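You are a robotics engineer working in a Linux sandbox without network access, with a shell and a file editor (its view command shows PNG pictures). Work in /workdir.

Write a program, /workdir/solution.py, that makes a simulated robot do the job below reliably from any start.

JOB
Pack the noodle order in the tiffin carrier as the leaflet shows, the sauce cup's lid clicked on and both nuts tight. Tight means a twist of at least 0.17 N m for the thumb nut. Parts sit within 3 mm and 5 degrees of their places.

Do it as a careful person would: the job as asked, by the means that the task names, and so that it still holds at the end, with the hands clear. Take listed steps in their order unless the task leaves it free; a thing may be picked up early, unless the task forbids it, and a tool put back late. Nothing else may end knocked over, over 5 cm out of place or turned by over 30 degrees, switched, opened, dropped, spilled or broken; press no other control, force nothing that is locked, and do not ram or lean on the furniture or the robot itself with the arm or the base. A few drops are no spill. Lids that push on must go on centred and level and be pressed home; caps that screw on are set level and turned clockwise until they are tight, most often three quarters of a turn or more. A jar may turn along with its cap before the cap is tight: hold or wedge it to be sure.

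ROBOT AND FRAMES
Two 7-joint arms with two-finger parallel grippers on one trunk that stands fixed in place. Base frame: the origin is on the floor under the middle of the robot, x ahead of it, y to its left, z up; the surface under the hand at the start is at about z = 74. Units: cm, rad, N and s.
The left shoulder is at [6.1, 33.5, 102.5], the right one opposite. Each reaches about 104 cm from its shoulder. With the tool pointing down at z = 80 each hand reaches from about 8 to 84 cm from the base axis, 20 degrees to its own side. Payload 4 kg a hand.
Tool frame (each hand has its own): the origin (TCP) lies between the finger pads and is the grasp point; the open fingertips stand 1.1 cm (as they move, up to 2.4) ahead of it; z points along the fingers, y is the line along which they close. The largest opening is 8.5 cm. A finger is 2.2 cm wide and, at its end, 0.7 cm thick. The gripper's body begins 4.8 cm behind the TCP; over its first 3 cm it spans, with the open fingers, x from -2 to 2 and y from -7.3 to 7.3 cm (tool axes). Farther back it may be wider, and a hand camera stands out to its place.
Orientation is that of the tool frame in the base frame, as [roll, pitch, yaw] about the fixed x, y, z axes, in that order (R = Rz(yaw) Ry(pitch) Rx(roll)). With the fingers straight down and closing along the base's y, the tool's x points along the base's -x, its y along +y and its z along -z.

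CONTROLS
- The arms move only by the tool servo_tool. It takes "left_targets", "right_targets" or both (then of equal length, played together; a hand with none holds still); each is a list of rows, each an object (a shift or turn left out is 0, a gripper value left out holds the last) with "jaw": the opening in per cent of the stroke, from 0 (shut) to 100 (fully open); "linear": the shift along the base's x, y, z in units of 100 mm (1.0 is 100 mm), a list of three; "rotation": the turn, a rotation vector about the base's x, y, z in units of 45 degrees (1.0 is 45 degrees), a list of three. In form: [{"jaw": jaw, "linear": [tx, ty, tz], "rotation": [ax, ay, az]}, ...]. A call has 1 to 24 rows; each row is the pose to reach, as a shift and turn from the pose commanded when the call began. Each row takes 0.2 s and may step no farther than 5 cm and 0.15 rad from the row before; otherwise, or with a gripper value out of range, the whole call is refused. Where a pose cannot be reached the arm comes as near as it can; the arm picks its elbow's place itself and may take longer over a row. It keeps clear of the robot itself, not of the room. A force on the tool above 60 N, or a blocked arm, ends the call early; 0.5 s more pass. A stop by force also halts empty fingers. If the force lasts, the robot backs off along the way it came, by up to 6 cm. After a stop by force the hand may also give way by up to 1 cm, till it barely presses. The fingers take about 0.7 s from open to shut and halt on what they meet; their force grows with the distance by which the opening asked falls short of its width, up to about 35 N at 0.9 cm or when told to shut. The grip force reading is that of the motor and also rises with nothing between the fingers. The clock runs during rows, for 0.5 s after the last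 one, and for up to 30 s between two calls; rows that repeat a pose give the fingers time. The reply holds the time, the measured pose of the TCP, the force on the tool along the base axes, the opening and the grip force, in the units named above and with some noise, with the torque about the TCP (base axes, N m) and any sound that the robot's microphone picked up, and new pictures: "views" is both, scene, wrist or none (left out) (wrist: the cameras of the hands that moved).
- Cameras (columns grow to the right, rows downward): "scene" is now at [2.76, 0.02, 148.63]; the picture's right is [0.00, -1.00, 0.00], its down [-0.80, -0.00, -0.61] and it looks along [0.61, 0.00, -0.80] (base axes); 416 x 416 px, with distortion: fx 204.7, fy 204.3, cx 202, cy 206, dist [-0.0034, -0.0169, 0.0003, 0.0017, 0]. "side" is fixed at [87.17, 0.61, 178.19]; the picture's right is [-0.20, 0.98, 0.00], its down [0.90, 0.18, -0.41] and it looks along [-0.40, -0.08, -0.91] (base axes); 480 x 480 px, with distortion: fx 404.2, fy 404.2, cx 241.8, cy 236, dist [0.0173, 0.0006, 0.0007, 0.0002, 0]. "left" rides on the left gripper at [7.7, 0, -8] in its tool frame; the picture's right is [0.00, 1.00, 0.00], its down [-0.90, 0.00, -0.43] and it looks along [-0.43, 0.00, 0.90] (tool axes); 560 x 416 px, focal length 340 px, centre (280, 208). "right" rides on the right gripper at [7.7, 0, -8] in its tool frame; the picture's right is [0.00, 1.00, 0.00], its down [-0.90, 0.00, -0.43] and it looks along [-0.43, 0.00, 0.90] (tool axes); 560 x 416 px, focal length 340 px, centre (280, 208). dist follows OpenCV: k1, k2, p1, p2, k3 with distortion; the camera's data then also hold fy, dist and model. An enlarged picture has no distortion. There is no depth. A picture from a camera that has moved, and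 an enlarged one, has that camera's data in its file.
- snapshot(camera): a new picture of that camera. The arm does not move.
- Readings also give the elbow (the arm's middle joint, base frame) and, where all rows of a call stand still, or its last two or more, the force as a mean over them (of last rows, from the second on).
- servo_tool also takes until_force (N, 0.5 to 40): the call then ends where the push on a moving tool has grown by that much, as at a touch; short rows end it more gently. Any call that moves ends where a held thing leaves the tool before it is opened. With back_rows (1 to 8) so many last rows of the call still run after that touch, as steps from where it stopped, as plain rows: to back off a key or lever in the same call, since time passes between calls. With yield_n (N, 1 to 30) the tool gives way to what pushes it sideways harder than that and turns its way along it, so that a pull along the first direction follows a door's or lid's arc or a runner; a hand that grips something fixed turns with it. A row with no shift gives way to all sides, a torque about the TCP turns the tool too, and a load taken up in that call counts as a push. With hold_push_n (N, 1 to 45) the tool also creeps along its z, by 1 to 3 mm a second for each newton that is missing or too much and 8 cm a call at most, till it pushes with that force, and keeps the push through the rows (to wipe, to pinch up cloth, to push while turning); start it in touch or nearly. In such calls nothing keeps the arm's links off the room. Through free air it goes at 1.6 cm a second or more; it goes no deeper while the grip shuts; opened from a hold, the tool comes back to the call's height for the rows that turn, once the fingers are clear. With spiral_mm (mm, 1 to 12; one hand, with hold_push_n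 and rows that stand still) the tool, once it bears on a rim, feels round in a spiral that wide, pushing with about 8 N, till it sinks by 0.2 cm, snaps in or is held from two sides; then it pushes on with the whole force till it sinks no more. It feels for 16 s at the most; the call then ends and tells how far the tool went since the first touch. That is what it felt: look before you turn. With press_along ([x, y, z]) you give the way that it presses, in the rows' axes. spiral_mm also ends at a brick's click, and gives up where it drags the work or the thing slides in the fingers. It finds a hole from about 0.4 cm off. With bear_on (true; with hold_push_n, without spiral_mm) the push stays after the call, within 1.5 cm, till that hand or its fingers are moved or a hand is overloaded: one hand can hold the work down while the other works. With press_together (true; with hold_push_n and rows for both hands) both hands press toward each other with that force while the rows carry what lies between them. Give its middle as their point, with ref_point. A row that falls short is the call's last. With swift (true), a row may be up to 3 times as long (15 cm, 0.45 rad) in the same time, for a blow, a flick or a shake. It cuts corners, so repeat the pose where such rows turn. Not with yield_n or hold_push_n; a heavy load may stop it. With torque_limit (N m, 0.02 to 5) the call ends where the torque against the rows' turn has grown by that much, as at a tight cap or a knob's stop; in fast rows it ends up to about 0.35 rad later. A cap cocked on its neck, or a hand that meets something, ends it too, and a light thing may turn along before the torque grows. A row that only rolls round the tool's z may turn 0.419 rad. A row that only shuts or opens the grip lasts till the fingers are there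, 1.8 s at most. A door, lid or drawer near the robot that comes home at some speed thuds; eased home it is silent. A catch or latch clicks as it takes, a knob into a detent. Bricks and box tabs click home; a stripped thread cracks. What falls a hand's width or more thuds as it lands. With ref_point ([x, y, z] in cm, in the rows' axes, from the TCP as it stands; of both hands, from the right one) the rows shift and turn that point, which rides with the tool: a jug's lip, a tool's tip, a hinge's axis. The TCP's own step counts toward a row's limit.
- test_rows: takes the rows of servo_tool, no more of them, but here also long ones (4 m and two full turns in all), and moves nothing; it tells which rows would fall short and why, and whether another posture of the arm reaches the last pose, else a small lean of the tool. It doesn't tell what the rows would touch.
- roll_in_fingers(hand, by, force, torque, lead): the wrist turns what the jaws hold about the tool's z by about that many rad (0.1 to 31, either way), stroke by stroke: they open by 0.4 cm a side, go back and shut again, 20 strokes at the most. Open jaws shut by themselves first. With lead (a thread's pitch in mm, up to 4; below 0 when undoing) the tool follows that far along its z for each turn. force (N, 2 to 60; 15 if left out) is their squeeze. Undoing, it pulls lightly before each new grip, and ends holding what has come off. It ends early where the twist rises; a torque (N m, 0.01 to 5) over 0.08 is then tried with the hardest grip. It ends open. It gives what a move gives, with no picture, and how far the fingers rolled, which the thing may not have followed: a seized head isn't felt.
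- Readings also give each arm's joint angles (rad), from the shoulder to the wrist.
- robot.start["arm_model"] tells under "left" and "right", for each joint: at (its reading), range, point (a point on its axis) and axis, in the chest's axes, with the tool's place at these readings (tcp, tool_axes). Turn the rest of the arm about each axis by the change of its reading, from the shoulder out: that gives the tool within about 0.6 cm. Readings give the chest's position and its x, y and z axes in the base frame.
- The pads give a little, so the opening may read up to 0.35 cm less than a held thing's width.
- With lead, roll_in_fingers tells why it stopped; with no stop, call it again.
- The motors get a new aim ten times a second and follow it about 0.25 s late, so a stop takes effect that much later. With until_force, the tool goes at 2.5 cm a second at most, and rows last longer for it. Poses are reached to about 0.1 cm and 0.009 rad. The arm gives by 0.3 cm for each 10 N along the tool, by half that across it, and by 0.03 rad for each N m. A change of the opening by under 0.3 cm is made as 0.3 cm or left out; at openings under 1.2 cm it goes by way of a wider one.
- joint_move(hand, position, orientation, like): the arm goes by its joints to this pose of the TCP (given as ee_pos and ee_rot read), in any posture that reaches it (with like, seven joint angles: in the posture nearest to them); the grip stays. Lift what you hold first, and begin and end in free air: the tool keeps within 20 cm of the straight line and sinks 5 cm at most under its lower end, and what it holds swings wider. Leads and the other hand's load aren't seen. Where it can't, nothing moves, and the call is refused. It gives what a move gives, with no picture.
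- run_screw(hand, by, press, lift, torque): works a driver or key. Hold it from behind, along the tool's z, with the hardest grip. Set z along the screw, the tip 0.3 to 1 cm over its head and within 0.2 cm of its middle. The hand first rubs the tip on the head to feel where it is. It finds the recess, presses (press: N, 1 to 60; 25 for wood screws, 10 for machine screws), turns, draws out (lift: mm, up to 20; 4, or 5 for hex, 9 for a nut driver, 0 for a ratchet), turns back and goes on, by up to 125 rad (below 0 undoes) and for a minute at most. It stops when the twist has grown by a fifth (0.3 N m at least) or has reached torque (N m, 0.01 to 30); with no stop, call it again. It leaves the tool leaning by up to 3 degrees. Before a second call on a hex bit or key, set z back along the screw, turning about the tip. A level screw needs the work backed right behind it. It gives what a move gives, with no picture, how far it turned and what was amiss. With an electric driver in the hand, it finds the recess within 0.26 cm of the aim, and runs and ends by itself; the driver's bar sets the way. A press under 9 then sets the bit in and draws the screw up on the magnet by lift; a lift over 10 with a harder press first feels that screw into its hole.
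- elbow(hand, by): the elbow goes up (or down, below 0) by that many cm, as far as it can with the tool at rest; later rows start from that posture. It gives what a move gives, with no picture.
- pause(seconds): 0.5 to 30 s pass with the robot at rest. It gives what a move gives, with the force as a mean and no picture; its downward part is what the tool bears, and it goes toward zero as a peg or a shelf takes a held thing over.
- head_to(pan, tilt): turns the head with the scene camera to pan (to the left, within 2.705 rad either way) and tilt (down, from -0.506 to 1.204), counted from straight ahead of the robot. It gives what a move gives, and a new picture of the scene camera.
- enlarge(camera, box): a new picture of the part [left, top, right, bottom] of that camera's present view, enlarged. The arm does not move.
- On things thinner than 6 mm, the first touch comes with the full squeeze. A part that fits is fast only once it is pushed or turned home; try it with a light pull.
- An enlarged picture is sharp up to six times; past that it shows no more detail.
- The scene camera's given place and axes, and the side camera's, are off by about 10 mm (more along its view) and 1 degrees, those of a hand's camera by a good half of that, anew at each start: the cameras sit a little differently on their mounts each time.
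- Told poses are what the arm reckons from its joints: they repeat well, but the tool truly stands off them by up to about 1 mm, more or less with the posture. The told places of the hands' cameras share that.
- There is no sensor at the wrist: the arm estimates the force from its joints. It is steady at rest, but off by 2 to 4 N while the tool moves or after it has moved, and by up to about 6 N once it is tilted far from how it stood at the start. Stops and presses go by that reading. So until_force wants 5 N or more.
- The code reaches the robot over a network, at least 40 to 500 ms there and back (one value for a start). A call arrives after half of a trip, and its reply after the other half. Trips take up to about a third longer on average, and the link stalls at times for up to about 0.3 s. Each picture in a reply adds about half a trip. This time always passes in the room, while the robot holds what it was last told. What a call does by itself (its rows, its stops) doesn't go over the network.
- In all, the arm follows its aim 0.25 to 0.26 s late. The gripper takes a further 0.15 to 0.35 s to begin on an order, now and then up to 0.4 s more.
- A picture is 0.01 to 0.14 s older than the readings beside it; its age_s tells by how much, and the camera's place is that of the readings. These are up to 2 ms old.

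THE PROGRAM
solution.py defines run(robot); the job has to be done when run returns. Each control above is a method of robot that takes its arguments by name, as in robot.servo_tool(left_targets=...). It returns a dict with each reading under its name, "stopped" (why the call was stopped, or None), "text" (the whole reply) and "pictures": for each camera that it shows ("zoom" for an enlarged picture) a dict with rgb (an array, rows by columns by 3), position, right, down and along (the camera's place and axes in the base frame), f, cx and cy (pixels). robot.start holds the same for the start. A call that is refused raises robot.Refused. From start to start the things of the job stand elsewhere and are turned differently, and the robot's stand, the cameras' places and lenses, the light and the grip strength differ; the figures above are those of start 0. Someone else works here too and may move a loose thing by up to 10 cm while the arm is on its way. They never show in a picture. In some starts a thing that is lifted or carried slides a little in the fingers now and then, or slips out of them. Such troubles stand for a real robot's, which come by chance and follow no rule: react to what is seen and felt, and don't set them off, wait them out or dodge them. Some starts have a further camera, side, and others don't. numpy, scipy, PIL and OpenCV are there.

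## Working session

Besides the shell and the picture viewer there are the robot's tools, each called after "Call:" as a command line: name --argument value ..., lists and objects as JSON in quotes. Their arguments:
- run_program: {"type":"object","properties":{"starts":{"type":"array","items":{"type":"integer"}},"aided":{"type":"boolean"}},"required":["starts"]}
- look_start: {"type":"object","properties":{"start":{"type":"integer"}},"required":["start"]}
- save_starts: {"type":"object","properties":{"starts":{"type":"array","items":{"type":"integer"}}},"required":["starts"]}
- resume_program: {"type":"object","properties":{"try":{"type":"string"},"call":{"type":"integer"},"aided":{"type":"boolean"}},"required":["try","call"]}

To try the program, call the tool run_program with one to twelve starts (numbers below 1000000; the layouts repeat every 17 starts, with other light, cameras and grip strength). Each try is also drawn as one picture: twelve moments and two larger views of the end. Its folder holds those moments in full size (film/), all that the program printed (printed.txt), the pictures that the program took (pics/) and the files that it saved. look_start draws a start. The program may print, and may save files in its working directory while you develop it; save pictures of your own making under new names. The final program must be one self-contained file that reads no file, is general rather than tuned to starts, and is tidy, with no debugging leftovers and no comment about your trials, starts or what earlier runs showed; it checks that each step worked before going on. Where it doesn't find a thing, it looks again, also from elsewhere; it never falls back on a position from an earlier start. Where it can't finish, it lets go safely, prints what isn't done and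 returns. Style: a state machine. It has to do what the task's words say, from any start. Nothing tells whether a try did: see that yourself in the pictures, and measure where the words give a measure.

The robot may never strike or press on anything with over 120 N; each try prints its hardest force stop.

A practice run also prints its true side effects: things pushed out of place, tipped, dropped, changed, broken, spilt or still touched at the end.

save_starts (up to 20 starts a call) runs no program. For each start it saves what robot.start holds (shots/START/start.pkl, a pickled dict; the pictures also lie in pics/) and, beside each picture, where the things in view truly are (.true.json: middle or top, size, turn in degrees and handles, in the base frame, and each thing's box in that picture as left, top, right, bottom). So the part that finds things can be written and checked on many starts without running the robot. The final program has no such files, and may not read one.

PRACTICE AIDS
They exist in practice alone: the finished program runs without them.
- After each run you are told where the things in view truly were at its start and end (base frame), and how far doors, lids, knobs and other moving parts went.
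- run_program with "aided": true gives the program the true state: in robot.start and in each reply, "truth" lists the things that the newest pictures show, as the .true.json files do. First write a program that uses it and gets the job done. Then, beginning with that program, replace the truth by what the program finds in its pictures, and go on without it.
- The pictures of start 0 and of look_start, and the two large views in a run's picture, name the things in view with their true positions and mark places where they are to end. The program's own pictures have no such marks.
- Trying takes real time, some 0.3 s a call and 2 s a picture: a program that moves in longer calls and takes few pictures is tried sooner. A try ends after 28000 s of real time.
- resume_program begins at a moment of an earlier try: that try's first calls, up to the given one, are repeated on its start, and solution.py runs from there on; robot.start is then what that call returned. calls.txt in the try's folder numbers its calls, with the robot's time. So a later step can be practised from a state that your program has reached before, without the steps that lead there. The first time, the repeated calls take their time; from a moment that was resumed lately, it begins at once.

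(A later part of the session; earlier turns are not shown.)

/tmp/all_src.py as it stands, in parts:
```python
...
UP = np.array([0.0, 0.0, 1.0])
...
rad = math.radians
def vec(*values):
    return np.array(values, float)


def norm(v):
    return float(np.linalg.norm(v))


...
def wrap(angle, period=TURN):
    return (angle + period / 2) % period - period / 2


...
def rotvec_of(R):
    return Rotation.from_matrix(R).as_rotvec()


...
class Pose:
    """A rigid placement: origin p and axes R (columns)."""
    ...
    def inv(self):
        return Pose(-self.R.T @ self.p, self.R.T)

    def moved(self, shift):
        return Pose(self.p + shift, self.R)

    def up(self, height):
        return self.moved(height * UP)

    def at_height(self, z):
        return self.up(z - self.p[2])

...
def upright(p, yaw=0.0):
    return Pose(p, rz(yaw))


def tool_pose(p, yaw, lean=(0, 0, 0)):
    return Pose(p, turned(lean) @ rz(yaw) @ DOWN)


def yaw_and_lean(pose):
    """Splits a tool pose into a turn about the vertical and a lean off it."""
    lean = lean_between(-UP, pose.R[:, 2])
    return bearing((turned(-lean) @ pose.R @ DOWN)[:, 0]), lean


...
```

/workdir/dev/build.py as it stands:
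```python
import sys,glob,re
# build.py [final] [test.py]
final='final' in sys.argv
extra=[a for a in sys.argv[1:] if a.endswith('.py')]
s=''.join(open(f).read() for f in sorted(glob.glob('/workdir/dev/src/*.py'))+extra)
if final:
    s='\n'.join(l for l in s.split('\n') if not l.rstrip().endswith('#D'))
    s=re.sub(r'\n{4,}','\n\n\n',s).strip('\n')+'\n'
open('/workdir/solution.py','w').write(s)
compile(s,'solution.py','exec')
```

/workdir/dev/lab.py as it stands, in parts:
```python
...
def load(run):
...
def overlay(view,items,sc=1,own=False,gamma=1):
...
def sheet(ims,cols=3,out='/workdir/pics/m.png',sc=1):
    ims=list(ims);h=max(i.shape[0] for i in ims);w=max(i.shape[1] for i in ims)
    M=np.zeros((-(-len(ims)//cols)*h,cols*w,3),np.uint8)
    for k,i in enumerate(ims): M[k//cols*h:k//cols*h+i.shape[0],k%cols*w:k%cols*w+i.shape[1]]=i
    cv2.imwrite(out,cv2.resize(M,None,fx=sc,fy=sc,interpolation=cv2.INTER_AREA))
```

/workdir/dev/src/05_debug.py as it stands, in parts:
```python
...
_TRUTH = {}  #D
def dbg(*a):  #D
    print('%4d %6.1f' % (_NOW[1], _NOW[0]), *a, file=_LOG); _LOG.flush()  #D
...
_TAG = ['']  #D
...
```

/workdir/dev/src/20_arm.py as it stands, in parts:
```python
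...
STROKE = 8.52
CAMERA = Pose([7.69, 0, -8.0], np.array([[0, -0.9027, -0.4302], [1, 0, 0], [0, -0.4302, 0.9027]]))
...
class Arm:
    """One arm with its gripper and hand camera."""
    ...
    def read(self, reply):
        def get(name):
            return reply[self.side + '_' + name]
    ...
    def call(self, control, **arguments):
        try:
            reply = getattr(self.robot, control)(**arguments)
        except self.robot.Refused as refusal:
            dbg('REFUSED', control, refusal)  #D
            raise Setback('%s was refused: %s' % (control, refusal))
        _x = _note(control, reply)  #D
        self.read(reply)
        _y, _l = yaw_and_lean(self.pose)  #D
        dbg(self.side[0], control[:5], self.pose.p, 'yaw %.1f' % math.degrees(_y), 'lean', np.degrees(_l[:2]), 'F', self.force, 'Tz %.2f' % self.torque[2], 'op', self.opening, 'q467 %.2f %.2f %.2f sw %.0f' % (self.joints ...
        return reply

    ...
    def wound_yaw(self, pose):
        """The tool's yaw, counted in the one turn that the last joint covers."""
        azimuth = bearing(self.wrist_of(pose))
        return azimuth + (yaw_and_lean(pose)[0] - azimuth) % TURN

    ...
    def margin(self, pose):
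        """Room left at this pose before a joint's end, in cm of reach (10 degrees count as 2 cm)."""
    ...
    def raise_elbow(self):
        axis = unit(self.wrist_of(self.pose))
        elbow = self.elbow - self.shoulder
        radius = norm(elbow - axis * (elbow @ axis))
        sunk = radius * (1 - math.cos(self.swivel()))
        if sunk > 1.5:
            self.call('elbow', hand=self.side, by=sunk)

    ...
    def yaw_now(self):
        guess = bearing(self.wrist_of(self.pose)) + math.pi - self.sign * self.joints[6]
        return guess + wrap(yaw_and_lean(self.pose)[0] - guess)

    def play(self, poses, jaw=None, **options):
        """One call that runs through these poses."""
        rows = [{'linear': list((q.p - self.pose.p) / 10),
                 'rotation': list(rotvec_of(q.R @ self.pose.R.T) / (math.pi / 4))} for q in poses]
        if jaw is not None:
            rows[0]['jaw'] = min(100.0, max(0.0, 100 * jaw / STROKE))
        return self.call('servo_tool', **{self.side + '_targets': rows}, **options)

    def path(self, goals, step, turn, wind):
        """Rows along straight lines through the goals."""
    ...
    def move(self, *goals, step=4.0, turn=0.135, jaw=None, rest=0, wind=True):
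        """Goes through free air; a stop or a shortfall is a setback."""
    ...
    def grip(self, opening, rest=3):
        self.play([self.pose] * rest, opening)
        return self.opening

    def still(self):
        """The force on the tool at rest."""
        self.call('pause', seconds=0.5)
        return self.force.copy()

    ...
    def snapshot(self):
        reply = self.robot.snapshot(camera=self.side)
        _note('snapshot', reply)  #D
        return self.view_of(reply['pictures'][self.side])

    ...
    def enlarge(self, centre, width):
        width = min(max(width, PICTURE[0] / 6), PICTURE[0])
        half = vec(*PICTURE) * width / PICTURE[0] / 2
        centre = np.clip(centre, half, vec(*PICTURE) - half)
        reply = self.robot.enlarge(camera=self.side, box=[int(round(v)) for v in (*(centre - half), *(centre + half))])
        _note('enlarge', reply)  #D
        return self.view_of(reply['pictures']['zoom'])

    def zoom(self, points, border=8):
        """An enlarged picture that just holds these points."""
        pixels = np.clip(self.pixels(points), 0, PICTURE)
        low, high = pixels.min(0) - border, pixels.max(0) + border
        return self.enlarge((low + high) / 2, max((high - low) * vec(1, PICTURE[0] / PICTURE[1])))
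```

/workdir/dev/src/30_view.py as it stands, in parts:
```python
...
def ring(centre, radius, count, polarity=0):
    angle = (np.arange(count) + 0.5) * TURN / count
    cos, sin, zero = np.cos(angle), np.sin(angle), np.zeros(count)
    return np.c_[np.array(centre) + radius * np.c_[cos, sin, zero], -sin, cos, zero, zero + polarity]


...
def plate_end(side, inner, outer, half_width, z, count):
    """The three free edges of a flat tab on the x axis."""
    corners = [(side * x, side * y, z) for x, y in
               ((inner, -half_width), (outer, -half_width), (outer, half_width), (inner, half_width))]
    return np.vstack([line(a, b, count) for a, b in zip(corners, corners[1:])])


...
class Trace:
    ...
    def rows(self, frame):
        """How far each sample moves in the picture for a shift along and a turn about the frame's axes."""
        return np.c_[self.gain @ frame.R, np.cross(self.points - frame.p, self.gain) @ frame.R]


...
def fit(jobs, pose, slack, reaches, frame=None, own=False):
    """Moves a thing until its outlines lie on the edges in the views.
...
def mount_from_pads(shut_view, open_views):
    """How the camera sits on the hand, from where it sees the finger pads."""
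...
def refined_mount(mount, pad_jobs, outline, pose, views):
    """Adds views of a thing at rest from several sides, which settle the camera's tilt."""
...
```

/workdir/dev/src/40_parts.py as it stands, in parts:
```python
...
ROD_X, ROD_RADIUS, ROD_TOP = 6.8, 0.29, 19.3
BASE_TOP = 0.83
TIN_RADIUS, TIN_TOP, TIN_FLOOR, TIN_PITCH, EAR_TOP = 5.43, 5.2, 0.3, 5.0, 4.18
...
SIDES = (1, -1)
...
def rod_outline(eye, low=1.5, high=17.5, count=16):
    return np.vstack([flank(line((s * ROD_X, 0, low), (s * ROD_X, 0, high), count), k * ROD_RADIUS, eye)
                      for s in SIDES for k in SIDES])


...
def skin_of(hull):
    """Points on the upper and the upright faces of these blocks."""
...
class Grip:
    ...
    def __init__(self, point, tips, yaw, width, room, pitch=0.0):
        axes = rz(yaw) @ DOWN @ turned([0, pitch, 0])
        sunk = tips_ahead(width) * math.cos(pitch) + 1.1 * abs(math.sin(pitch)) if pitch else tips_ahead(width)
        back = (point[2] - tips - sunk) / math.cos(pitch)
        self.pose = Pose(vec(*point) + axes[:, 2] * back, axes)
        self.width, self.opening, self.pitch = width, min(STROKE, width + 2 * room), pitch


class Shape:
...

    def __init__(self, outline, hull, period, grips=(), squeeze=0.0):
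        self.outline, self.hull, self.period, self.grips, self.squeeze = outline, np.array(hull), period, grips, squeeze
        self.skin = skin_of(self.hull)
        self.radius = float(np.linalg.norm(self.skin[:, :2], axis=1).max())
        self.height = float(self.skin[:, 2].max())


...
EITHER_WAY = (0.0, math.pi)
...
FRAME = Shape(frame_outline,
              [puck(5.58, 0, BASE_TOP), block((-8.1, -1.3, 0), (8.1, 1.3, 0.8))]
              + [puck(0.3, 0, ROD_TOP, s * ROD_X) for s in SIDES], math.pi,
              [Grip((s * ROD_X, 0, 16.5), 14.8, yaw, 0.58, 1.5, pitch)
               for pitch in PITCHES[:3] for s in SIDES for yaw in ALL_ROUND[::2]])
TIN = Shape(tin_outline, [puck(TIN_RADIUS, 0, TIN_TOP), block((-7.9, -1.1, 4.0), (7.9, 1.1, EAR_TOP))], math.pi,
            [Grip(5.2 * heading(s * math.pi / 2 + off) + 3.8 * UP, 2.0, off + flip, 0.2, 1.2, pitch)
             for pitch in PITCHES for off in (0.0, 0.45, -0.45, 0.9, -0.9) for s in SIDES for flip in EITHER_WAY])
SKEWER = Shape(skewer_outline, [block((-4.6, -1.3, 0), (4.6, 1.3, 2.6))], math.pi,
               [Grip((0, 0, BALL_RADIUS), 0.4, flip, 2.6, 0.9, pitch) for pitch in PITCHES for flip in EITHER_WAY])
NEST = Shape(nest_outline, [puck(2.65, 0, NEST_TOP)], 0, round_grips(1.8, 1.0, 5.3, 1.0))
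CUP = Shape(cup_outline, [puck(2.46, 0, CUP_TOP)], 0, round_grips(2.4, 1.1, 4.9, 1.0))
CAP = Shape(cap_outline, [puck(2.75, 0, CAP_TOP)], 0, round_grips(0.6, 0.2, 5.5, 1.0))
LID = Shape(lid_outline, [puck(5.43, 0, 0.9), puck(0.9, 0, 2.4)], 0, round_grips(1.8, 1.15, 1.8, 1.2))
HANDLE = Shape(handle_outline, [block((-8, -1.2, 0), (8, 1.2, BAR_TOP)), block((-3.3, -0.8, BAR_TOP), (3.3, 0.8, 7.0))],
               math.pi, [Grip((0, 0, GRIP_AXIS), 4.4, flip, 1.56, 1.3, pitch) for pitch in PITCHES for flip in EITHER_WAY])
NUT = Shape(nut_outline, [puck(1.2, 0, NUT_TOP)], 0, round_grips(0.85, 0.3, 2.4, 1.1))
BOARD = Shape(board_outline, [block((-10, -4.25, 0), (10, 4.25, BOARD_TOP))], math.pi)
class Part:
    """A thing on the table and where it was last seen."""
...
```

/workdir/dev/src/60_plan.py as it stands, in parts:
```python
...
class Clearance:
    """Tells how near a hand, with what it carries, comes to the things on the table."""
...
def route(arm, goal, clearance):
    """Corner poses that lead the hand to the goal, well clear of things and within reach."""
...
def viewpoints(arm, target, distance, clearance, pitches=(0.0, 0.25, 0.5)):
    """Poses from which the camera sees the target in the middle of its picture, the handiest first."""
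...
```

```bash
cd /workdir/dev && cut -c1-170 ../runs/012_start2/log.txt | tail -36; python3 - <<'EOF'
from lab import *
V=load('012_start2')
sheet([overlay(v,[]) for v in V if v.tag!='pads'],5,sc=.65)
EOF
```

```text
   1    5.2 l servo [ 46.92  24.63 108.91] yaw 152.8 lean [ 0.02 -0.01] F [-1.1  0.9  1.3] Tz -0.03 op 8.51 q467 1.42 1.46 0.27 sw -1  
   2   10.4 l servo [ 40.02  40.02 110.06] yaw -39.9 lean [-0.   -0.15] F [0.  1.3 2.5] Tz -0.12 op 8.51 q467 1.61 1.46 -2.20 sw 2  
   3   12.4 r servo [ 40.   -39.98 109.96] yaw 40.4 lean [ 0.14 -0.03] F [ 2.5 -2.1  1.6] Tz -0.17 op 8.51 q467 1.62 1.46 -2.13 sw -7  
   6   15.6 l servo [ 40.01  40.   110.03] yaw -40.1 lean [-0.   -0.15] F [-0.68  0.86  2.29] Tz -0.10 op 0.0 q467 1.61 1.46 -2.20 sw 2  
   8   18.6 l servo [ 40.01  39.99 110.03] yaw -40.1 lean [-0.   -0.15] F [-0.62  0.83  2.34] Tz -0.10 op 8.48 q467 1.61 1.46 -2.20 sw 2  
   9   20.0 l servo [ 40.63  39.37 103.92] yaw -44.9 lean [0.02 0.15] F [0.1 0.7 1.6] Tz 0.06 op 8.48 q467 1.76 1.27 -2.12 sw 3  
  11   22.4 l servo [ 66.7   35.34 103.85] yaw -44.8 lean [0.02 0.15] F [-1.5  1.8  0.5] Tz -0.20 op 8.48 q467 0.73 1.66 -2.21 sw 14  
  13   24.4 l servo [ 61.63  18.25 100.46] yaw -45.3 lean [ -9.95 -10.31] F [-1.3  2.9  2.1] Tz -0.09 op 8.48 q467 1.34 1.11 -2.35 sw 8  
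  15   26.4 l servo [ 42.8   17.1  103.98] yaw -59.8 lean [-0.36  0.16] F [-1.8  1.   0.2] Tz -0.04 op 8.48 q467 1.62 1.30 -2.43 sw 4  
  17   29.1 l servo [54.19 18.19 87.82] yaw -60.3 lean [0.19 0.01] F [-1.2  1.  -0.5] Tz 0.02 op 8.48 q467 1.56 0.98 -2.23 sw 9  
  19   31.7 l servo [71.03  9.2  87.82] yaw -59.9 lean [ 0.05 -0.08] F [-0.4   2.17  1.12] Tz 0.02 op 8.48 q467 0.52 1.51 -2.37 sw 12  
  21   34.7 l servo [63.9  37.23 87.89] yaw -59.9 lean [ 0.05 -0.08] F [-0.67  0.38  0.97] Tz -0.07 op 8.48 q467 1.24 1.14 -1.87 sw 11  
  23   38.2 l servo [ 40.05  39.92 110.02] yaw -40.1 lean [-0.32  0.12] F [ 0.7 -0.2  0.7] Tz -0.03 op 8.48 q467 1.61 1.46 -2.20 sw 2  
  26   41.6 r servo [ 40.02 -40.01 109.98] yaw 40.2 lean [0.07 0.06] F [ 1.7  -1.44  0.9 ] Tz -0.14 op 0.0 q467 1.62 1.47 -2.13 sw -7  
  28   44.6 r servo [ 40.02 -40.01 109.98] yaw 40.2 lean [0.07 0.06] F [ 1.68 -1.42  0.96] Tz -0.12 op 8.48 q467 1.62 1.47 -2.13 sw -7  
  29   46.3 r servo [ 40.62 -47.34 103.89] yaw 44.9 lean [-0.02 -0.02] F [ 0.1 -1.   0.8] Tz -0.06 op 8.48 q467 1.71 1.30 -1.74 sw -14  
  31   48.9 r servo [ 67.02 -45.17 103.95] yaw 30.1 lean [-0.06  0.29] F [ 0.5 -0.4 -0.2] Tz -0.16 op 8.48 q467 0.62 1.78 -2.20 sw -37  
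  33   51.2 r servo [ 68.64 -23.31 103.89] yaw 44.8 lean [ 0.18 -0.23] F [-1.  -1.2  0.5] Tz -0.20 op 8.48 q467 0.55 1.80 -2.32 sw -36  
  35   53.9 r servo [ 40.66 -23.37 103.94] yaw 44.9 lean [ 0.02 -0.15] F [ 1.2 -0.4  1.2] Tz -0.16 op 8.48 q467 1.75 1.29 -2.43 sw -12  
  37   56.9 r servo [ 66.63 -17.79  99.19] yaw 45.2 lean [ 9.81 -9.88] F [-0.3 -1.8  2.6] Tz 0.03 op 8.48 q467 1.16 1.30 -2.15 sw -31  
  39   59.6 r servo [ 72.63 -30.16  87.79] yaw 45.1 lean [ 0.06 -0.1 ] F [ 0.9 -1.2  0.6] Tz 0.00 op 8.48 q467 0.76 1.48 -2.12 sw -38  
  41   62.4 r servo [ 47.02 -24.51  87.87] yaw 45.1 lean [-0.02 -0.02] F [ 0.59 -1.31  1.54] Tz -0.09 op 8.48 q467 1.88 0.95 -2.01 sw -27  
  43   64.6 r servo [ 53.92 -14.42  87.85] yaw 45.1 lean [-0.02 -0.02] F [-0.6 -1.4  1.4] Tz -0.07 op 8.48 q467 1.54 1.12 -2.23 sw -32  
  45   67.8 r servo [ 58.86 -50.03  87.9 ] yaw 44.7 lean [ 0.31 -0.02] F [ 0.71 -0.6   1.17] Tz -0.02 op 8.48 q467 1.36 1.20 -1.61 sw -32  
  47   70.4 r servo [ 57.21 -28.78  87.87] yaw 45.1 lean [ 0.19 -0.14] F [ 0.2 -0.3  0.7] Tz -0.05 op 8.48 q467 1.54 1.12 -1.95 sw -32  
  49   73.0 r servo [ 70.86 -43.62  87.82] yaw 45.1 lean [-0.43  0.3 ] F [ 0.5 -1.1  2.1] Tz -0.02 op 8.48 q467 0.82 1.45 -1.91 sw -37  
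  51   75.0 r servo [ 78.97 -52.45  87.1 ] yaw 29.8 lean [  7.18 -12.59] F [ 1.6 -2.   1.6] Tz -0.08 op 8.48 q467 0.47 1.44 -2.11 sw -34  
  53   77.9 r servo [ 55.32 -38.52  87.86] yaw 30.0 lean [ 0.12 -0.13] F [ 0.4  -0.38  1.23] Tz -0.09 op 8.48 q467 1.61 1.09 -1.99 sw -32  
  55   80.9 r servo [ 40.   -39.96 109.94] yaw 39.9 lean [-0.    0.15] F [1.6 0.1 2.5] Tz -0.01 op 8.48 q467 1.62 1.47 -2.12 sw -8  
```

View /workdir/pics/m.png

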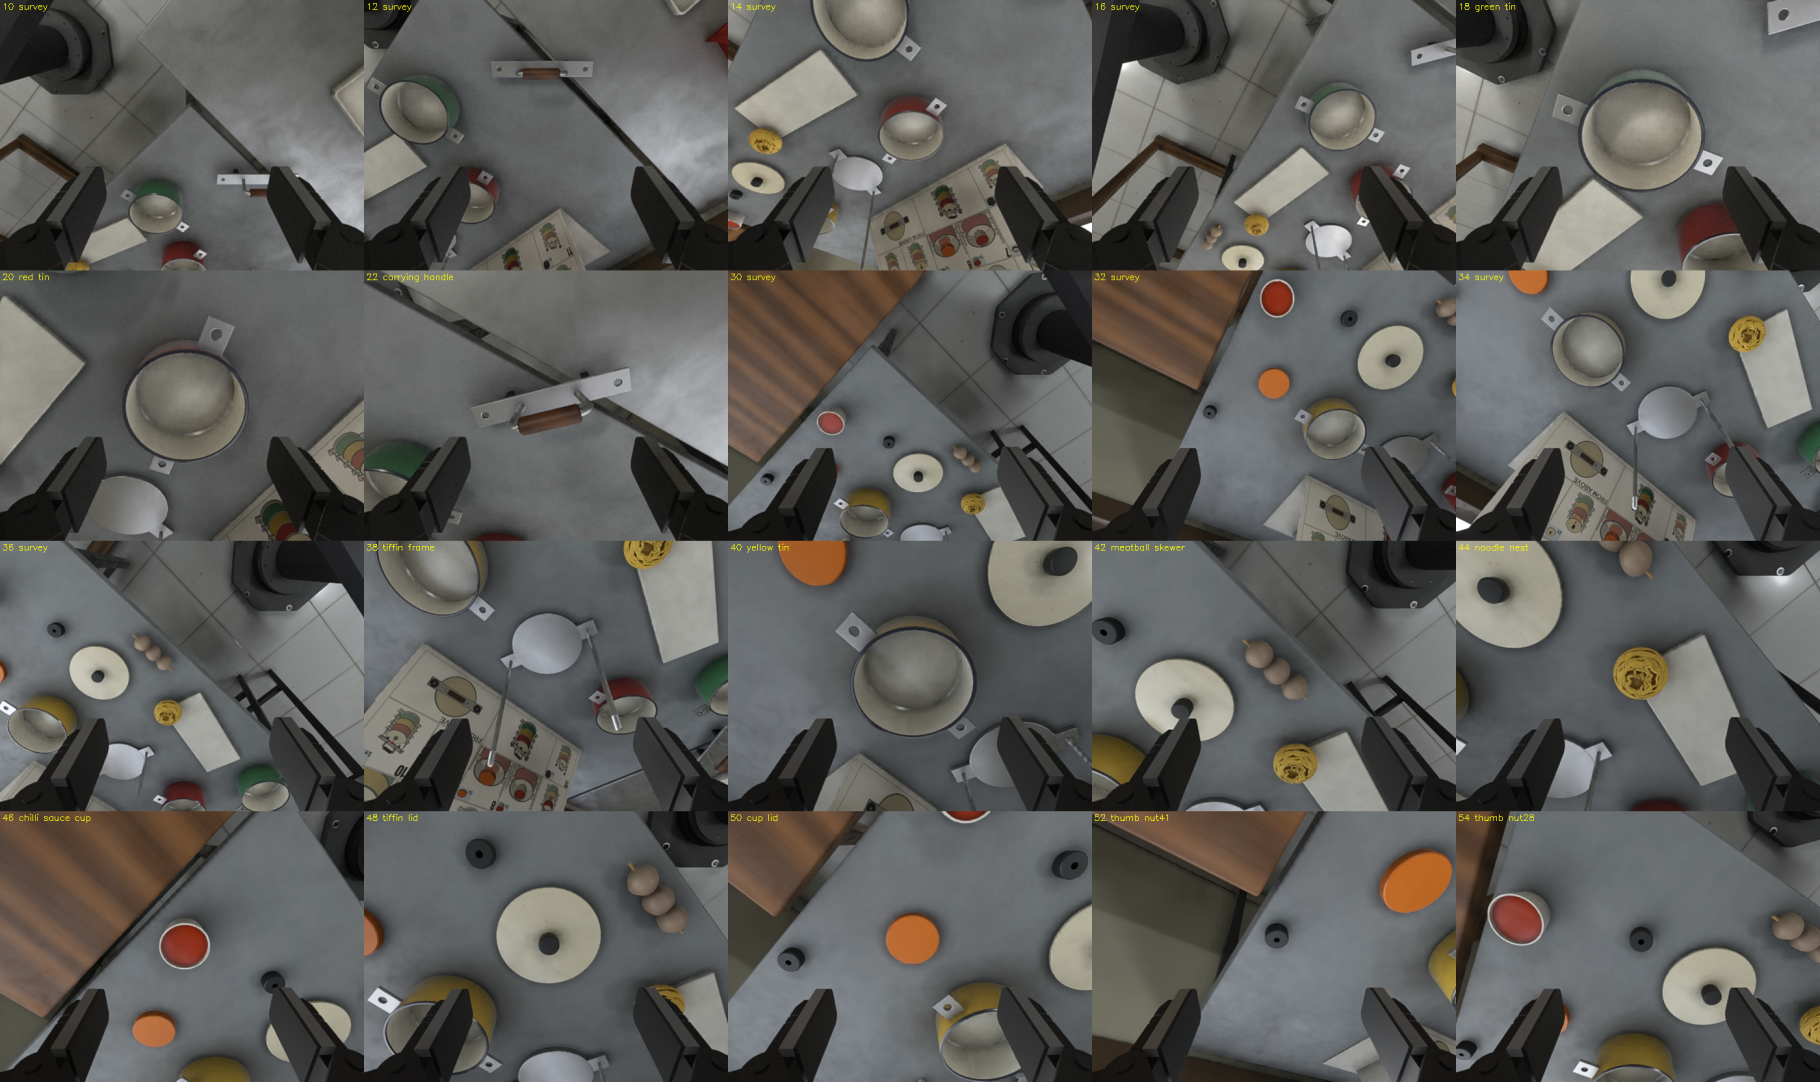

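```bash
cd /workdir/dev && python3 - <<'EOF'
p='src/40_parts.py'
s=open(p).read()
s=s.replace('''    def __init__(self, outline, hull, period, grips=(), squeeze=0.0):
        self.outline, self.hull, self.period, self.grips, self.squeeze = outline, np.array(hull), period, grips, squeeze
        self.skin = skin_of(self.hull)
''','''    def __init__(self, outline, hull, period, grips=(), skin=None):
        self.outline, self.hull, self.period, self.grips = outline, np.array(hull), period, grips
        self.skin = skin_of(self.hull) if skin is None else skin
''')
s=s.replace('''for off in (0.0, 0.45, -0.45, 0.9, -0.9) for s in SIDES for flip in EITHER_WAY])''','''for off in (0.0, 0.45, -0.45, 0.9, -0.9) for s in SIDES for flip in EITHER_WAY],
            np.vstack([ring((0, 0, z), radius, 40)[:, :3] for radius, z in ((5.13, 5.1), (5.43, 5.1), (5.3, 3), (5.3, 1))]
                      + [plate_end(s, 5.4, 7.9, 1.1, EAR_TOP, 3)[:, :3] for s in SIDES]))''')
s=s.replace('''        self.width, self.opening, self.pitch = width, min(STROKE, width + 2 * room), pitch''','''        self.width, self.opening, self.yaw, self.pitch = width, min(STROKE, width + 2 * room), yaw, pitch''')
open(p,'w').write(s)
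EOF
cat > t_mech.py <<'EOF'


NAMES={'tiffin frame':FRAME,'green tin':TIN,'yellow tin':TIN,'red tin':TIN,'meatball skewer':SKEWER,'noodle nest':NEST,'chilli sauce cup':CUP,'tiffin lid':LID,'carrying handle':HANDLE,'cup lid':CAP,'thumb nut':NUT,'serving board':BOARD}
def backed(pose,d): return pose.moved(-d*pose.R[:,2])
class Cell:
    def __init__(s,robot):
        s.robot=robot;s.arms={k:Arm(robot,k) for k in('left','right')};s.P={}
        s.learn(robot.start['truth'])
    def learn(s,truth):
        for t in truth or []:
            if t['name'] in NAMES:
                n=t['name']
                if n=='thumb nut':
                    old=[k for k,p in s.P.items() if k.startswith('nut') and norm(p.pose.p[:2]-t['centre'][:2])<2]
                    if old or 'nut1' in s.P: continue
                    n='nut1' if 'nut0' in s.P else 'nut0'
                sh=NAMES[t['name']];p=s.P.setdefault(n,Part(n,sh))
                if not p.packed: p.pose=upright([*t['centre'][:2],max(74,t['centre'][2]-sh.height/2) if sh in(SKEWER,NEST) else 74],rad(t['yaw']))
    def truth(s,*names):
        for t in _TRUTH.get('now') or []:
            if t['name'] in names: dbg('   TRUTH',t['name'],t['centre'],t['yaw'],t['tilt'],t['foot_top_z'])
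    def pts(s,*without): return np.vstack([p.pose(p.shape.skin) for p in s.P.values() if p not in without])
    def park(s,A):
        A.move(*route(A,tool_pose([40,A.sign*40,108],A.yaw_now() if A.margin(tool_pose([40,A.sign*40,108],A.yaw_now()))>2 else math.pi),Clearance(s.pts(),8.5)),jaw=8.6);A.raise_elbow()
    def use(s,side):
        for B in s.arms.values():
            if B.side!=side and abs(B.pose.p[1])<35: s.park(B)
        return s.arms[side]
    def calibrate(s,A,part):
        _TAG[0]='pads'
        o=[A.enlarge(vec(130,326),220),A.enlarge(vec(430,326),220)]
        A.grip(0,6);sh=A.enlarge(vec(280,297),180);A.grip(8.6,6)
        A.mount,jobs,share=mount_from_pads(sh,o);dbg('pads',A.mount.p-CAMERA.p,rotvec_of(A.mount.R@CAMERA.R.T)*1000,share)
        _TAG[0]='calib';views=[];c=Clearance(s.pts(),8.5)
        for k,d in enumerate((22,30,22,30)):
            vs=viewpoints(A,part.pose.p+5*UP,d,c)
            v=vs[0] if not k else min(vs,key=lambda q:abs(wrap(yaw_and_lean(q)[0]-y0-(0,1,2,3)[k]*sg*1.2))+2*norm(yaw_and_lean(q)[1]))
            if not k: y0=A.wound_yaw(v);sg=1 if y0<math.pi else -1
            A.move(*route(A,v,c),rest=1);views.append(A.zoom(part.pose(part.shape.skin)))
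        A.mount,part.pose,share=refined_mount(A.mount,jobs,tin_outline,part.pose,views);dbg('mount',A.mount.p-CAMERA.p,rotvec_of(A.mount.R@CAMERA.R.T)*1000,share,part.pose)
    def takes(s,A,part,ok=lambda g:g.pitch==0):
        out=[];pts=s.pts(part)
        for g in filter(ok,part.shape.grips):
            q=part.pose@g.pose;m=min(A.margin(q),A.margin(backed(q,8)))
            if m>.8:
                c=Clearance(pts,g.opening);r=min(c(backed(q,d)) for d in(0,4))
                if r>.4: out.append((min(m,4)+2*min(r,2)-.3*abs(A.wound_yaw(q)-A.yaw_now()),g))
        return [g for _,g in sorted(out,key=lambda e:-e[0])]
    def pick(s,A,part,g,squeeze=0,slack=(1,1,.1,0,0,.15)):
        _TAG[0]=part.name
        A.move(*route(A,backed(part.pose@g.pose,9),Clearance(s.pts(),8.5)),jaw=8.6,rest=1);A.raise_elbow()
        v=A.zoom(part.pose(part.shape.skin),20);s.truth(part.name);s.learn([t for t in _TRUTH['now'] if t['name']==part.name and norm(vec(*t['centre'][:2])-part.pose.p[:2])>1])
        pose,share=fit([(part.shape.outline,v)],part.pose,slack if part.shape.period else slack[:5]+(0,),[.6,.4,.25,.15,.08,.05]);dbg('fit',part.name,part.pose,pose,share);part.pose=pose
        q=pose@g.pose
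        A.move(backed(q,5),jaw=g.opening,rest=1)
        r=A.play(A.path([q],1,.1,False)+[q],until_force=8)
        A.grip(squeeze,6);A.still()
        held=A.pose.inv()@part.pose
        A.move(A.pose.up(4),step=1,rest=1);A.still()
        return s.inhand(A,part,held)
    def inhand(s,A,part,held):
        _TAG[0]='held '+part.name
        v=A.snapshot() if part.shape in(TIN,HANDLE,LID,FRAME,SKEWER) else A.zoom(A.pose(held(part.shape.skin)),15);s.truth(part.name)
        pose,share=fit([(part.shape.outline,v)],A.pose@held,[.3,.2,.3,.05,.1,.05],[.5,.3,.2,.1,.05,.03],A.pose)
        h=A.pose.inv()@pose;dbg('held',share,pose,'shift',h.p-held.p,rotvec_of(h.R@held.R.T)*1000)
        return h
    def rods(s,A,q):
        F=s.P['tiffin frame'];_TAG[0]='rods'
        A.move(*route(A,q,Clearance(s.pts(),8.5)),jaw=8.6,rest=1)
        v=A.snapshot();vs=[v]+[A.zoom(F.pose([[k*ROD_X,0,19.3],[k*ROD_X,0,16]]),20) for k in SIDES];s.truth('tiffin frame')
        pose,share=fit([(lambda e:rod_outline(e,13,17.8),v) for v in vs],F.pose,[1,1,0,0,0,.1],[.4,.3,.2,.1,.05,.03]);dbg('rods',F.pose,pose,share);F.pose=pose
    def thread(s,side,part,z,ear):
        A=s.use(side);F=s.P['tiffin frame'];best=None
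        for g in s.takes(A,part,lambda g:g.pitch==0 and abs(wrap(g.yaw,math.pi))<.01):
            for flip in EITHER_WAY:
                q=F.pose@upright([0,0,ROD_TOP-ear+4],flip)@g.pose
                m=min(A.margin(q),6)
                if best is None or m>best[0]+.5: best=(m,g,flip,q)
        m,g,flip,q=best;dbg('plan',part.name,m)
        s.rods(A,q)
        held=s.pick(A,part,g)
        at=lambda h:F.pose@upright([0,0,h],flip)@held.inv()
        A.move(*route(A,at(ROD_TOP-ear+4),Clearance(s.pts(part),1,part.shape,held)),rest=1)
        held=s.inhand(A,part,held)
        near=min(SIDES,key=lambda k:norm(F.pose([k*ROD_X,0,19])-(A.pose@CAMERA).p))
        _TAG[0]='tip';A.zoom(F.pose([[near*ROD_X,0,19.3],[near*ROD_X,0,19.3+4]]),20)
        A.move(at(ROD_TOP-ear+2),step=1,rest=1,wind=False)
        def down(h,**k):
            want=F.pose@upright([0,0,h],flip);now=A.pose@held;hole=vec(0,0,ear)
            q=A.pose.moved(want(hole)-now(hole));dbg('  off',(want.inv()@now).p,rotvec_of(want.R.T@now.R)*1000)
            n=math.ceil(norm(q.p-A.pose.p)/1);rows=[Pose([*q.p[:2],zz],q.R) for zz in np.linspace(A.pose.p[2],q.p[2],n+1)[1:]]
            return A.play(rows+rows[-1:]*2,**k)
        down(ROD_TOP-ear+.8);_TAG[0]='tip';A.zoom(F.pose([[near*ROD_X,0,19.3]]),40)
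        down(ROD_TOP-ear-1.0,until_force=6);_TAG[0]='tip';A.zoom(F.pose([[near*ROD_X,0,19.3]]),40)
        s.inhand(A,part,held)
        r=down(z-.6,until_force=6);dbg('seat at',(A.pose@held).p[2]-74);A.still()
        s.inhand(A,part,held);part.pose=F.pose@upright([0,0,z],flip);part.packed=True
        A.grip(g.opening,4);A.move(A.pose.at_height(max(A.pose.p[2]+6,98)),rest=1);_TAG[0]='after';A.snapshot();s.truth(part.name,'tiffin frame')
        return A
def run(robot):
    C=Cell(robot);P=C.P
    for A in C.arms.values(): A.move(A.pose.at_height(108));C.park(A)
    C.calibrate(C.use('right'),P['yellow tin']);C.learn(_TRUTH['now'])
    C.calibrate(C.use('left'),P['green tin'])
    A=C.thread('left',P['green tin'],BASE_TOP,EAR_TOP)
    # does the white module collide with a rod?
    F=P['tiffin frame'].pose
    q=max((F@tool_pose([0,0,3.9],y) for y in(rad(30),rad(210))),key=A.margin)
    A.move(q.up(18),jaw=2.6,rest=1);A.move(q.up(4),rest=1);A.play(A.path([q],.5,.1,False)+[q],until_force=6);A.still();A.snapshot();C.truth('tiffin frame');A.move(q.up(18))
    A=C.use('right')
    for n,sq in (('noodle nest',4.9),):
        part=P[n];g=C.takes(A,part)[0];h=C.pick(A,part,g,sq)
        for w in (4.5,4.0): A.grip(w,5);A.still();dbg('gf',A.reply['right_gripper_force'])
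        A.move(A.pose.up(-3.9),step=1);A.grip(7,5);A.move(A.pose.up(9),rest=1);A.zoom(part.pose(part.shape.skin),10)
    A=C.use('left');part=P['meatball skewer'];g=C.takes(A,part)[0];h=C.pick(A,part,g,2.3)
    for w in (2.0,1.6): A.grip(w,5);A.still();dbg('gf',A.reply['left_gripper_force'])
    A.move(A.pose.up(-3.9),step=1);A.grip(4,5);A.move(A.pose.up(9),rest=1);A.zoom(part.pose(part.shape.skin),10)
EOF
cd .. && sed -i "s/'op', self.opening,/'op', self.opening, reply[self.side + '_gripper_force'],/" dev/src/20_arm.py && python3 dev/build.py dev/t_mech.py
```

```text
(no output)
```

Call:
run_program --starts '[1]' --aided true

```text
start 1: the program ran to its end; ended at 192 s after 111 calls; force stops 0; side effects: none; picture: runs/013_start1/film.png
truly, at the start (base frame, cm): tiffin frame middle [61.9, -5.2, 83.6], turned -93.0 degrees; green tin middle [43.9, 29.0, 76.6], turned -113.0 degrees; yellow tin middle [60.0, -25.6, 76.6], turned -78.0 degrees; red tin middle [62.5, 15.4, 76.6], turned -64.0 degrees; meatball skewer middle [37.1, 12.1, 75.3], turned -79.0 degrees; noodle nest middle [51.1, -5.8, 75.9], turned -116.0 degrees; chilli sauce cup middle [52.0, -41.4, 75.4], turned -110.0 degrees; tiffin lid middle [44.4, -24.6, 75.2], turned 158.0 degrees; carrying handle middle [65.4, 33.6, 77.5], turned 31.0 degrees; cup lid middle [75.4, -33.5, 74.5], turned 173.0 degrees; thumb nut middle [76.4, -41.6, 74.7], turned 109.0 degrees; thumb nut middle [67.8, -37.7, 74.7], turned -28.0 degrees; serving board middle [45.8, 0.5, 74.4], turned -94.0 degrees
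truly, at the end (base frame, cm): tiffin frame middle [61.9, -5.2, 83.6], turned -93.0 degrees; green tin middle [48.6, 25.3, 76.6], turned -105.0 degrees; yellow tin middle [60.0, -25.6, 76.6], turned -78.0 degrees; red tin middle [62.5, 15.4, 76.6], turned -64.0 degrees; meatball skewer middle [37.1, 12.1, 75.3], turned -79.0 degrees; noodle nest middle [51.1, -5.8, 75.9], turned -116.0 degrees; chilli sauce cup middle [52.0, -41.4, 75.4], turned -110.0 degrees; tiffin lid middle [44.4, -24.6, 75.2], turned 158.0 degrees; carrying handle middle [65.4, 33.6, 77.5], turned 31.0 degrees; cup lid middle [75.4, -33.5, 74.5], turned 173.0 degrees; thumb nut middle [76.4, -41.6, 74.7], turned 109.0 degrees; thumb nut middle [67.8, -37.7, 74.7], turned -28.0 degrees; serving board middle [45.8, 0.5, 74.4], turned -94.0 degrees; handle board middle [28.7, -69.3, 81.3], turned -90.0 degrees; table number middle [23.7, -69.3, 79.3], turned -90.0 degrees; tomato sauce bottle middle [13.0, -61.3, 81.0], turned -90.0 degrees
```

```bash
cd /workdir/dev && sed 's/q467.*sw [-0-9]*//' ../runs/013_start1/log.txt | cut -c1-200 | grep -v "^ *[0-9] " | tail -n +18; python3 - <<'EOF'
from lab import *
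V=load('013_start1')
sheet([overlay(v,[]) for v in V if v.tag not in('pads','calib')],5,sc=.7)
EOF
```

```text
  35   73.1 l servo [39.39 31.59 98.09] yaw -29.8 lean [-0.25 -0.25] F [ 1.22 -2.46 -0.72] Tz 0.04 op 8.51 0.1   
  36   73.1 mount [-0.43  0.23 -0.29] [-7.13 -3.84 -0.74] 0.9728958630527818 <43.90 29.02 73.96 yaw -113.4 tilt 0.0>
  36   73.1 plan green tin 4.1596796331927095
  37   77.5 l servo [48.37 12.75 98.  ] yaw -155.4 lean [ 0.03 -0.55] F [-0.5 -0.1 -2. ] Tz -0.05 op 8.51 0.0   
  38   81.6 l servo [56.66 -4.95 97.64] yaw 87.2 lean [0.18 0.2 ] F [ 0.6 -0.4 -2.3] Tz -0.02 op 8.51 0.0   
  41   81.6    TRUTH tiffin frame [61.9, -5.2, 83.6] -93.0 0 [74.0, 93.3]
  41   81.6 rods <61.90 -5.20 74.00 yaw -93.0 tilt 0.0> <61.82 -5.22 74.00 yaw -93.4 tilt 0.0> 0.9416666666666667
  42   85.3 l servo [51.97 13.97 97.63] yaw -178.7 lean [ 0.09 -0.11] F [ 1.  -2.1 -1.1] Tz -0.07 op 8.51 0.1   
  43   88.5 l servo [48.62 26.98 87.41] yaw -113.2 lean [-0.3   0.03] F [ 1.7  0.8 -0.6] Tz 0.09 op 8.51 0.1   
  44   88.5    TRUTH green tin [43.9, 29.0, 76.6] -113.0 0 [74.0, 79.2]
  44   88.5 fit green tin <43.90 29.02 73.96 yaw -113.4 tilt 0.0> <43.92 29.06 73.97 yaw -113.3 tilt 0.0> 0.9941176470588236
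  45   90.2 l servo [48.74 26.96 83.41] yaw -113.6 lean [-0.01 -0.02] F [ 1.3 -0.1 -1.5] Tz 0.14 op 2.59 0.1   
  46   93.0 l servo [48.65 27.   78.35] yaw -113.1 lean [-0.07  0.13] F [ 1.7 -0.6 -2.1] Tz -0.01 op 2.59 0.0   
  47   95.3 l servo [48.65 27.   78.36] yaw -113.1 lean [-0.07  0.13] F [ 1.82 -0.61 -2.02] Tz -0.01 op 0.0 17.7   
  48   96.4 l pause [48.65 27.   78.36] yaw -113.1 lean [-0.07  0.13] F [ 1.81 -0.62 -2.01] Tz 0.02 op 0.0 17.7   
  49   98.0 l servo [48.7  27.03 82.5 ] yaw -113.1 lean [-0.11  0.02] F [ 0.5 -2.7 -1.8] Tz -0.09 op 0.0 17.5   
  50   99.0 l pause [48.67 27.03 82.47] yaw -113.1 lean [-0.07  0.13] F [ 0.49 -2.69 -1.87] Tz -0.07 op 0.0 17.1   
  51   99.0    TRUTH green tin [48.6, 25.3, 76.6] -105.0 0 [74.0, 79.2]
  51   99.0 held 0.031746031746031744 <43.97 29.05 78.12 yaw -113.6 tilt 1.2> shift [-0.03  0.05 -0.04] [ 10.25 -18.88   3.83]
  52  102.7 l servo [ 52.37  12.45 100.45] yaw 174.3 lean [-0.42  0.16] F [ 1.1 -0.3  0. ] Tz -0.01 op 0.0 18.0   
  53  106.0 l servo [56.67 -4.83 97.51] yaw 86.9 lean [-0.9   0.37] F [ 2.8 -1.3  0.3] Tz -0.02 op 0.0 18.0   
  54  106.0    TRUTH green tin [48.6, 25.3, 76.6] -105.0 0 [74.0, 79.2]
  54  106.0 held 0.14814814814814814 <61.75 -5.43 93.24 yaw 85.6 tilt 1.2> shift [ 0.22 -0.03 -0.11] [16.84 -6.96 14.38]
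  56  107.6 l servo [56.88 -4.68 95.52] yaw 88.2 lean [-1.33  1.51] F [ 1.1 -2.   0.6] Tz -0.06 op 0.0 17.3   
  56  107.6   off [ 0.03 -0.07  1.23] [-0.24  0.42  4.85]
  57  109.0 l servo [56.83 -4.74 94.25] yaw 88.2 lean [-1.33  1.51] F [ 1.07 -1.6  -0.6 ] Tz 0.11 op 0.0 17.6   
  58  109.0   off [-0.03 -0.02  1.76] [-0.24  0.42  4.85]
  59  110.7 l servo [56.75 -4.63 92.5 ] yaw 88.2 lean [-1.33  1.51] F [ 2.04 -1.63 -0.92] Tz 0.18 op 0.0 17.5   
  61  110.7    TRUTH green tin [48.6, 25.3, 76.6] -105.0 0 [74.0, 79.2]
  61  110.7 held 0.2037037037037037 <61.77 -5.05 88.13 yaw 87.0 tilt 1.0> shift [-0.1  -0.01 -0.01] [  4.94 -17.02  -2.8 ]
  61  110.7   off [ 0.07  0.06 13.9 ] [-0.24  0.42  4.85]
  62  117.5 l servo [56.86 -4.78 78.63] yaw 88.2 lean [-1.39  1.45] F [ 2.6  -1.3   0.05] Tz -0.03 op 0.0 17.9   
  62  117.5 seat at 0.26183155482826237
  63  118.5 l pause [56.86 -4.78 78.63] yaw 88.2 lean [-1.39  1.45] F [ 2.49 -1.41 -0.04] Tz -0.04 op 0.0 17.9   
  64  118.5    TRUTH green tin [48.6, 25.3, 76.6] -105.0 0 [74.0, 79.2]
  64  118.5 held 0.21153846153846154 <61.92 -5.28 74.37 yaw 86.7 tilt 0.9> shift [-0.01 -0.05 -0.11] [ 8.27 10.1   4.04]
  65  120.4 l servo [56.86 -4.78 78.63] yaw 88.2 lean [-1.39  1.45] F [ 2.49 -1.41 -0.04] Tz -0.03 op 2.59 0.1   
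  66  122.3 l servo [56.84 -4.78 98.03] yaw 88.2 lean [-1.39  1.45] F [ 1.3 -1.   1. ] Tz 0.07 op 2.59 0.1   
  67  122.3    TRUTH tiffin frame [61.9, -5.2, 83.6] -93.0 0 [74.0, 93.3]
  67  122.3    TRUTH green tin [48.6, 25.3, 76.6] -105.0 0 [74.0, 79.2]
  68  124.0 l servo [61.83 -5.23 95.9 ] yaw 116.4 lean [0.01 0.24] F [ 1.7 -1.1 -0.4] Tz -0.10 op 2.59 0.0   
  69  125.5 l servo [61.8  -5.15 81.85] yaw 116.8 lean [ 0.09 -0.18] F [ 0.3 -1.9 -1.6] Tz 0.00 op 2.59 0.0   
  70  127.7 l servo [61.86 -5.25 79.15] yaw 116.7 lean [-0.34 -0.21] F [ 0.  -1.8  1.1] Tz -0.03 op 2.59 0.1  stopped in row 8 (left hand): the force on the tool changed by as much as was asked; the c
  71  128.7 l pause [61.84 -5.26 79.15] yaw 116.7 lean [-0.24 -0.16] F [-0.13 -1.53  1.4 ] Tz -0.06 op 2.59 0.0   
  72  128.7    TRUTH tiffin frame [61.9, -5.2, 83.6] -93.0 0 [74.0, 93.3]
  73  130.4 l servo [61.75 -5.21 95.83] yaw 116.6 lean [0.11 0.16] F [ 0.9 -0.2 -1.9] Tz 0.17 op 2.59 0.0   
  74  135.8 l servo [ 40.05  40.02 108.06] yaw 116.5 lean [-0.04  0.08] F [ 1.3 -1.8 -0.8] Tz 0.01 op 8.51 0.0   
  75  139.8 r servo [51.01 -5.87 86.37] yaw -175.9 lean [-0.03 -0.12] F [ 1.6 -0.3  0.7] Tz -0.06 op 8.51 0.1   
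  76  141.6 r elbow [51.09 -5.82 86.43] yaw -175.9 lean [-0.03 -0.  ] F [ 0.3 -2.1 -1.2] Tz 0.04 op 8.51 0.0   
  77  141.6    TRUTH noodle nest [51.1, -5.8, 75.9] -116.0 15 [73.6, 78.2]
  77  141.6 fit noodle nest <51.10 -5.80 74.45 yaw -116.0 tilt 0.0> <51.10 -5.87 74.56 yaw -116.0 tilt 0.0> 0.6458333333333334
  78  142.7 r servo [51.06 -5.87 82.58] yaw -175.9 lean [-0.03 -0.  ] F [-0.4 -0.6  0.2] Tz -0.01 op 7.33 0.1   
  79  145.5 r servo [51.11 -5.88 77.55] yaw -175.9 lean [-0.03 -0.  ] F [ 1.  -0.2 -0.2] Tz 0.09 op 7.33 0.0   
  80  147.6 r servo [51.12 -5.88 77.59] yaw -175.9 lean [-0.09 -0.01] F [ 1.13 -0.33  0.18] Tz 0.11 op 5.12 5.3   
  81  148.7 r pause [51.12 -5.88 77.59] yaw -175.9 lean [-0.09 -0.01] F [ 1.15 -0.37  0.3 ] Tz 0.11 op 5.12 5.4   
  82  150.2 r servo [51.12 -5.87 81.6 ] yaw -175.9 lean [-0.03 -0.  ] F [ 1.3 -0.4 -0.8] Tz 0.09 op 5.12 4.6   
  83  151.3 r pause [51.11 -5.87 81.56] yaw -175.9 lean [-0.09 -0.01] F [ 1.36 -0.44 -0.78] Tz 0.09 op 5.12 5.0   
  84  151.3    TRUTH noodle nest [51.1, -5.8, 79.9] -116.0 15 [77.6, 82.2]
  84  151.3 held 0.7954545454545454 <50.84 -5.88 78.39 yaw -115.9 tilt 6.9> shift [-0.25 -0.    0.13] [   8.32 -119.59    0.52]
  85  153.2 r servo [51.13 -5.87 81.53] yaw -175.9 lean [-0.09 -0.01] F [ 1.37 -0.44 -0.78] Tz 0.09 op 4.99 12.5   
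  86  154.2 r pause [51.13 -5.87 81.53] yaw -175.9 lean [-0.09 -0.01] F [ 1.39 -0.44 -0.79] Tz 0.09 op 4.99 11.9   
  86  154.2 gf 11.9
  87  156.0 r servo [51.13 -5.87 81.52] yaw -175.9 lean [-0.09 -0.01] F [ 1.4  -0.42 -0.8 ] Tz 0.09 op 4.83 17.3   
  88  157.1 r pause [51.13 -5.87 81.52] yaw -175.9 lean [-0.09 -0.01] F [ 1.42 -0.42 -0.79] Tz 0.09 op 4.83 17.6   
  88  157.1 gf 17.6
  89  158.4 r servo [51.14 -5.85 77.64] yaw -175.9 lean [-0.08 -0.12] F [ 0.  -1.   1.4] Tz -0.10 op 4.83 17.5   
  90  160.6 r servo [51.14 -5.86 77.65] yaw -176.4 lean [-0.09 -0.06] F [-0.15 -1.23  0.61] Tz -0.15 op 7.01 0.0   
  91  161.9 r servo [51.17 -5.9  86.66] yaw -176.4 lean [ 0.03 -0.06] F [ 1.6 -1.8 -0.5] Tz -0.18 op 7.01 0.0   
  93  165.9 r servo [ 39.88 -40.01 107.98] yaw -176.0 lean [-0.02 -0.12] F [ 0.8  0.  -1.3] Tz 0.05 op 8.51 0.1   
  94  169.7 l servo [37.05 12.05 85.74] yaw 101.1 lean [0.09 0.11] F [-0.8 -3.1 -0.8] Tz -0.08 op 8.51 0.0   
  95  171.2 l elbow [37.08 12.07 85.77] yaw 101.1 lean [ 0.01 -0.03] F [ 1.  -2.2 -0.7] Tz -0.04 op 8.51 0.2   
  96  171.2    TRUTH meatball skewer [37.1, 12.1, 75.3] -79.0 0 [74.0, 76.6]
  96  171.2 fit meatball skewer <37.10 12.10 74.00 yaw -79.0 tilt 0.0> <37.12 12.05 74.04 yaw -79.0 tilt 0.0> 0.524390243902439
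  97  172.7 l servo [37.14 12.11 81.77] yaw 100.8 lean [ 0.15 -0.18] F [ 1.  -3.2 -0.2] Tz 0.02 op 4.45 0.1   
  98  175.5 l servo [37.1  12.05 76.8 ] yaw 100.8 lean [-0.26  0.45] F [ 1.9 -2.5 -0.1] Tz 0.04 op 4.45 0.2   
  99  177.6 l servo [37.11 12.06 76.82] yaw 100.8 lean [-0.26  0.45] F [ 1.76 -2.51 -0.07] Tz 0.05 op 2.48 5.0   
 100  178.7 l pause [37.11 12.06 76.82] yaw 100.8 lean [-0.26  0.45] F [ 1.7  -2.53 -0.03] Tz 0.06 op 2.48 4.9   
 101  180.2 l servo [37.1  12.02 80.84] yaw 100.8 lean [-0.35  0.32] F [ 0.6 -1.9 -2.3] Tz 0.06 op 2.48 4.7   
 102  181.3 l pause [37.09 12.03 80.81] yaw 100.8 lean [-0.26  0.45] F [ 0.66 -2.01 -2.3 ] Tz 0.07 op 2.48 4.6   
 103  181.3    TRUTH meatball skewer [37.1, 12.1, 79.3] -79.0 0 [78.0, 80.6]
 103  181.3 held 0.847457627118644 <37.07 11.94 78.13 yaw -78.8 tilt 1.0> shift [ 0.07  0.05 -0.1 ] [ -3.46 -16.36  -3.74]
 104  183.4 l servo [37.09 12.03 80.81] yaw 100.8 lean [-0.26  0.45] F [ 0.65 -2.01 -2.31] Tz 0.06 op 2.43 10.9   
 105  184.4 l pause [37.09 12.03 80.81] yaw 100.8 lean [-0.26  0.45] F [ 0.67 -2.   -2.32] Tz 0.06 op 2.43 11.4   
 105  184.4 gf 11.4
 106  186.2 l servo [37.09 12.03 80.8 ] yaw 100.8 lean [-0.26  0.45] F [ 0.69 -2.   -2.32] Tz 0.05 op 2.4 20.3   
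 107  187.2 l pause [37.09 12.02 80.8 ] yaw 100.8 lean [-0.26  0.45] F [ 0.7  -2.   -2.32] Tz 0.07 op 2.4 20.2   
 107  187.2 gf 20.2
 108  188.6 l servo [37.13 12.01 76.93] yaw 100.9 lean [-0.3   0.04] F [ 1.9 -0.4  0.5] Tz 0.05 op 2.4 20.9   
 109  190.5 l servo [37.13 12.02 76.93] yaw 100.9 lean [-0.3   0.04] F [ 1.95 -0.39  0.73] Tz 0.03 op 3.97 0.1   
 110  191.9 l servo [37.07 12.02 85.97] yaw 100.9 lean [-0.3   0.04] F [ 1.9 -2.3 -1.6] Tz -0.06 op 3.97 0.0   
```

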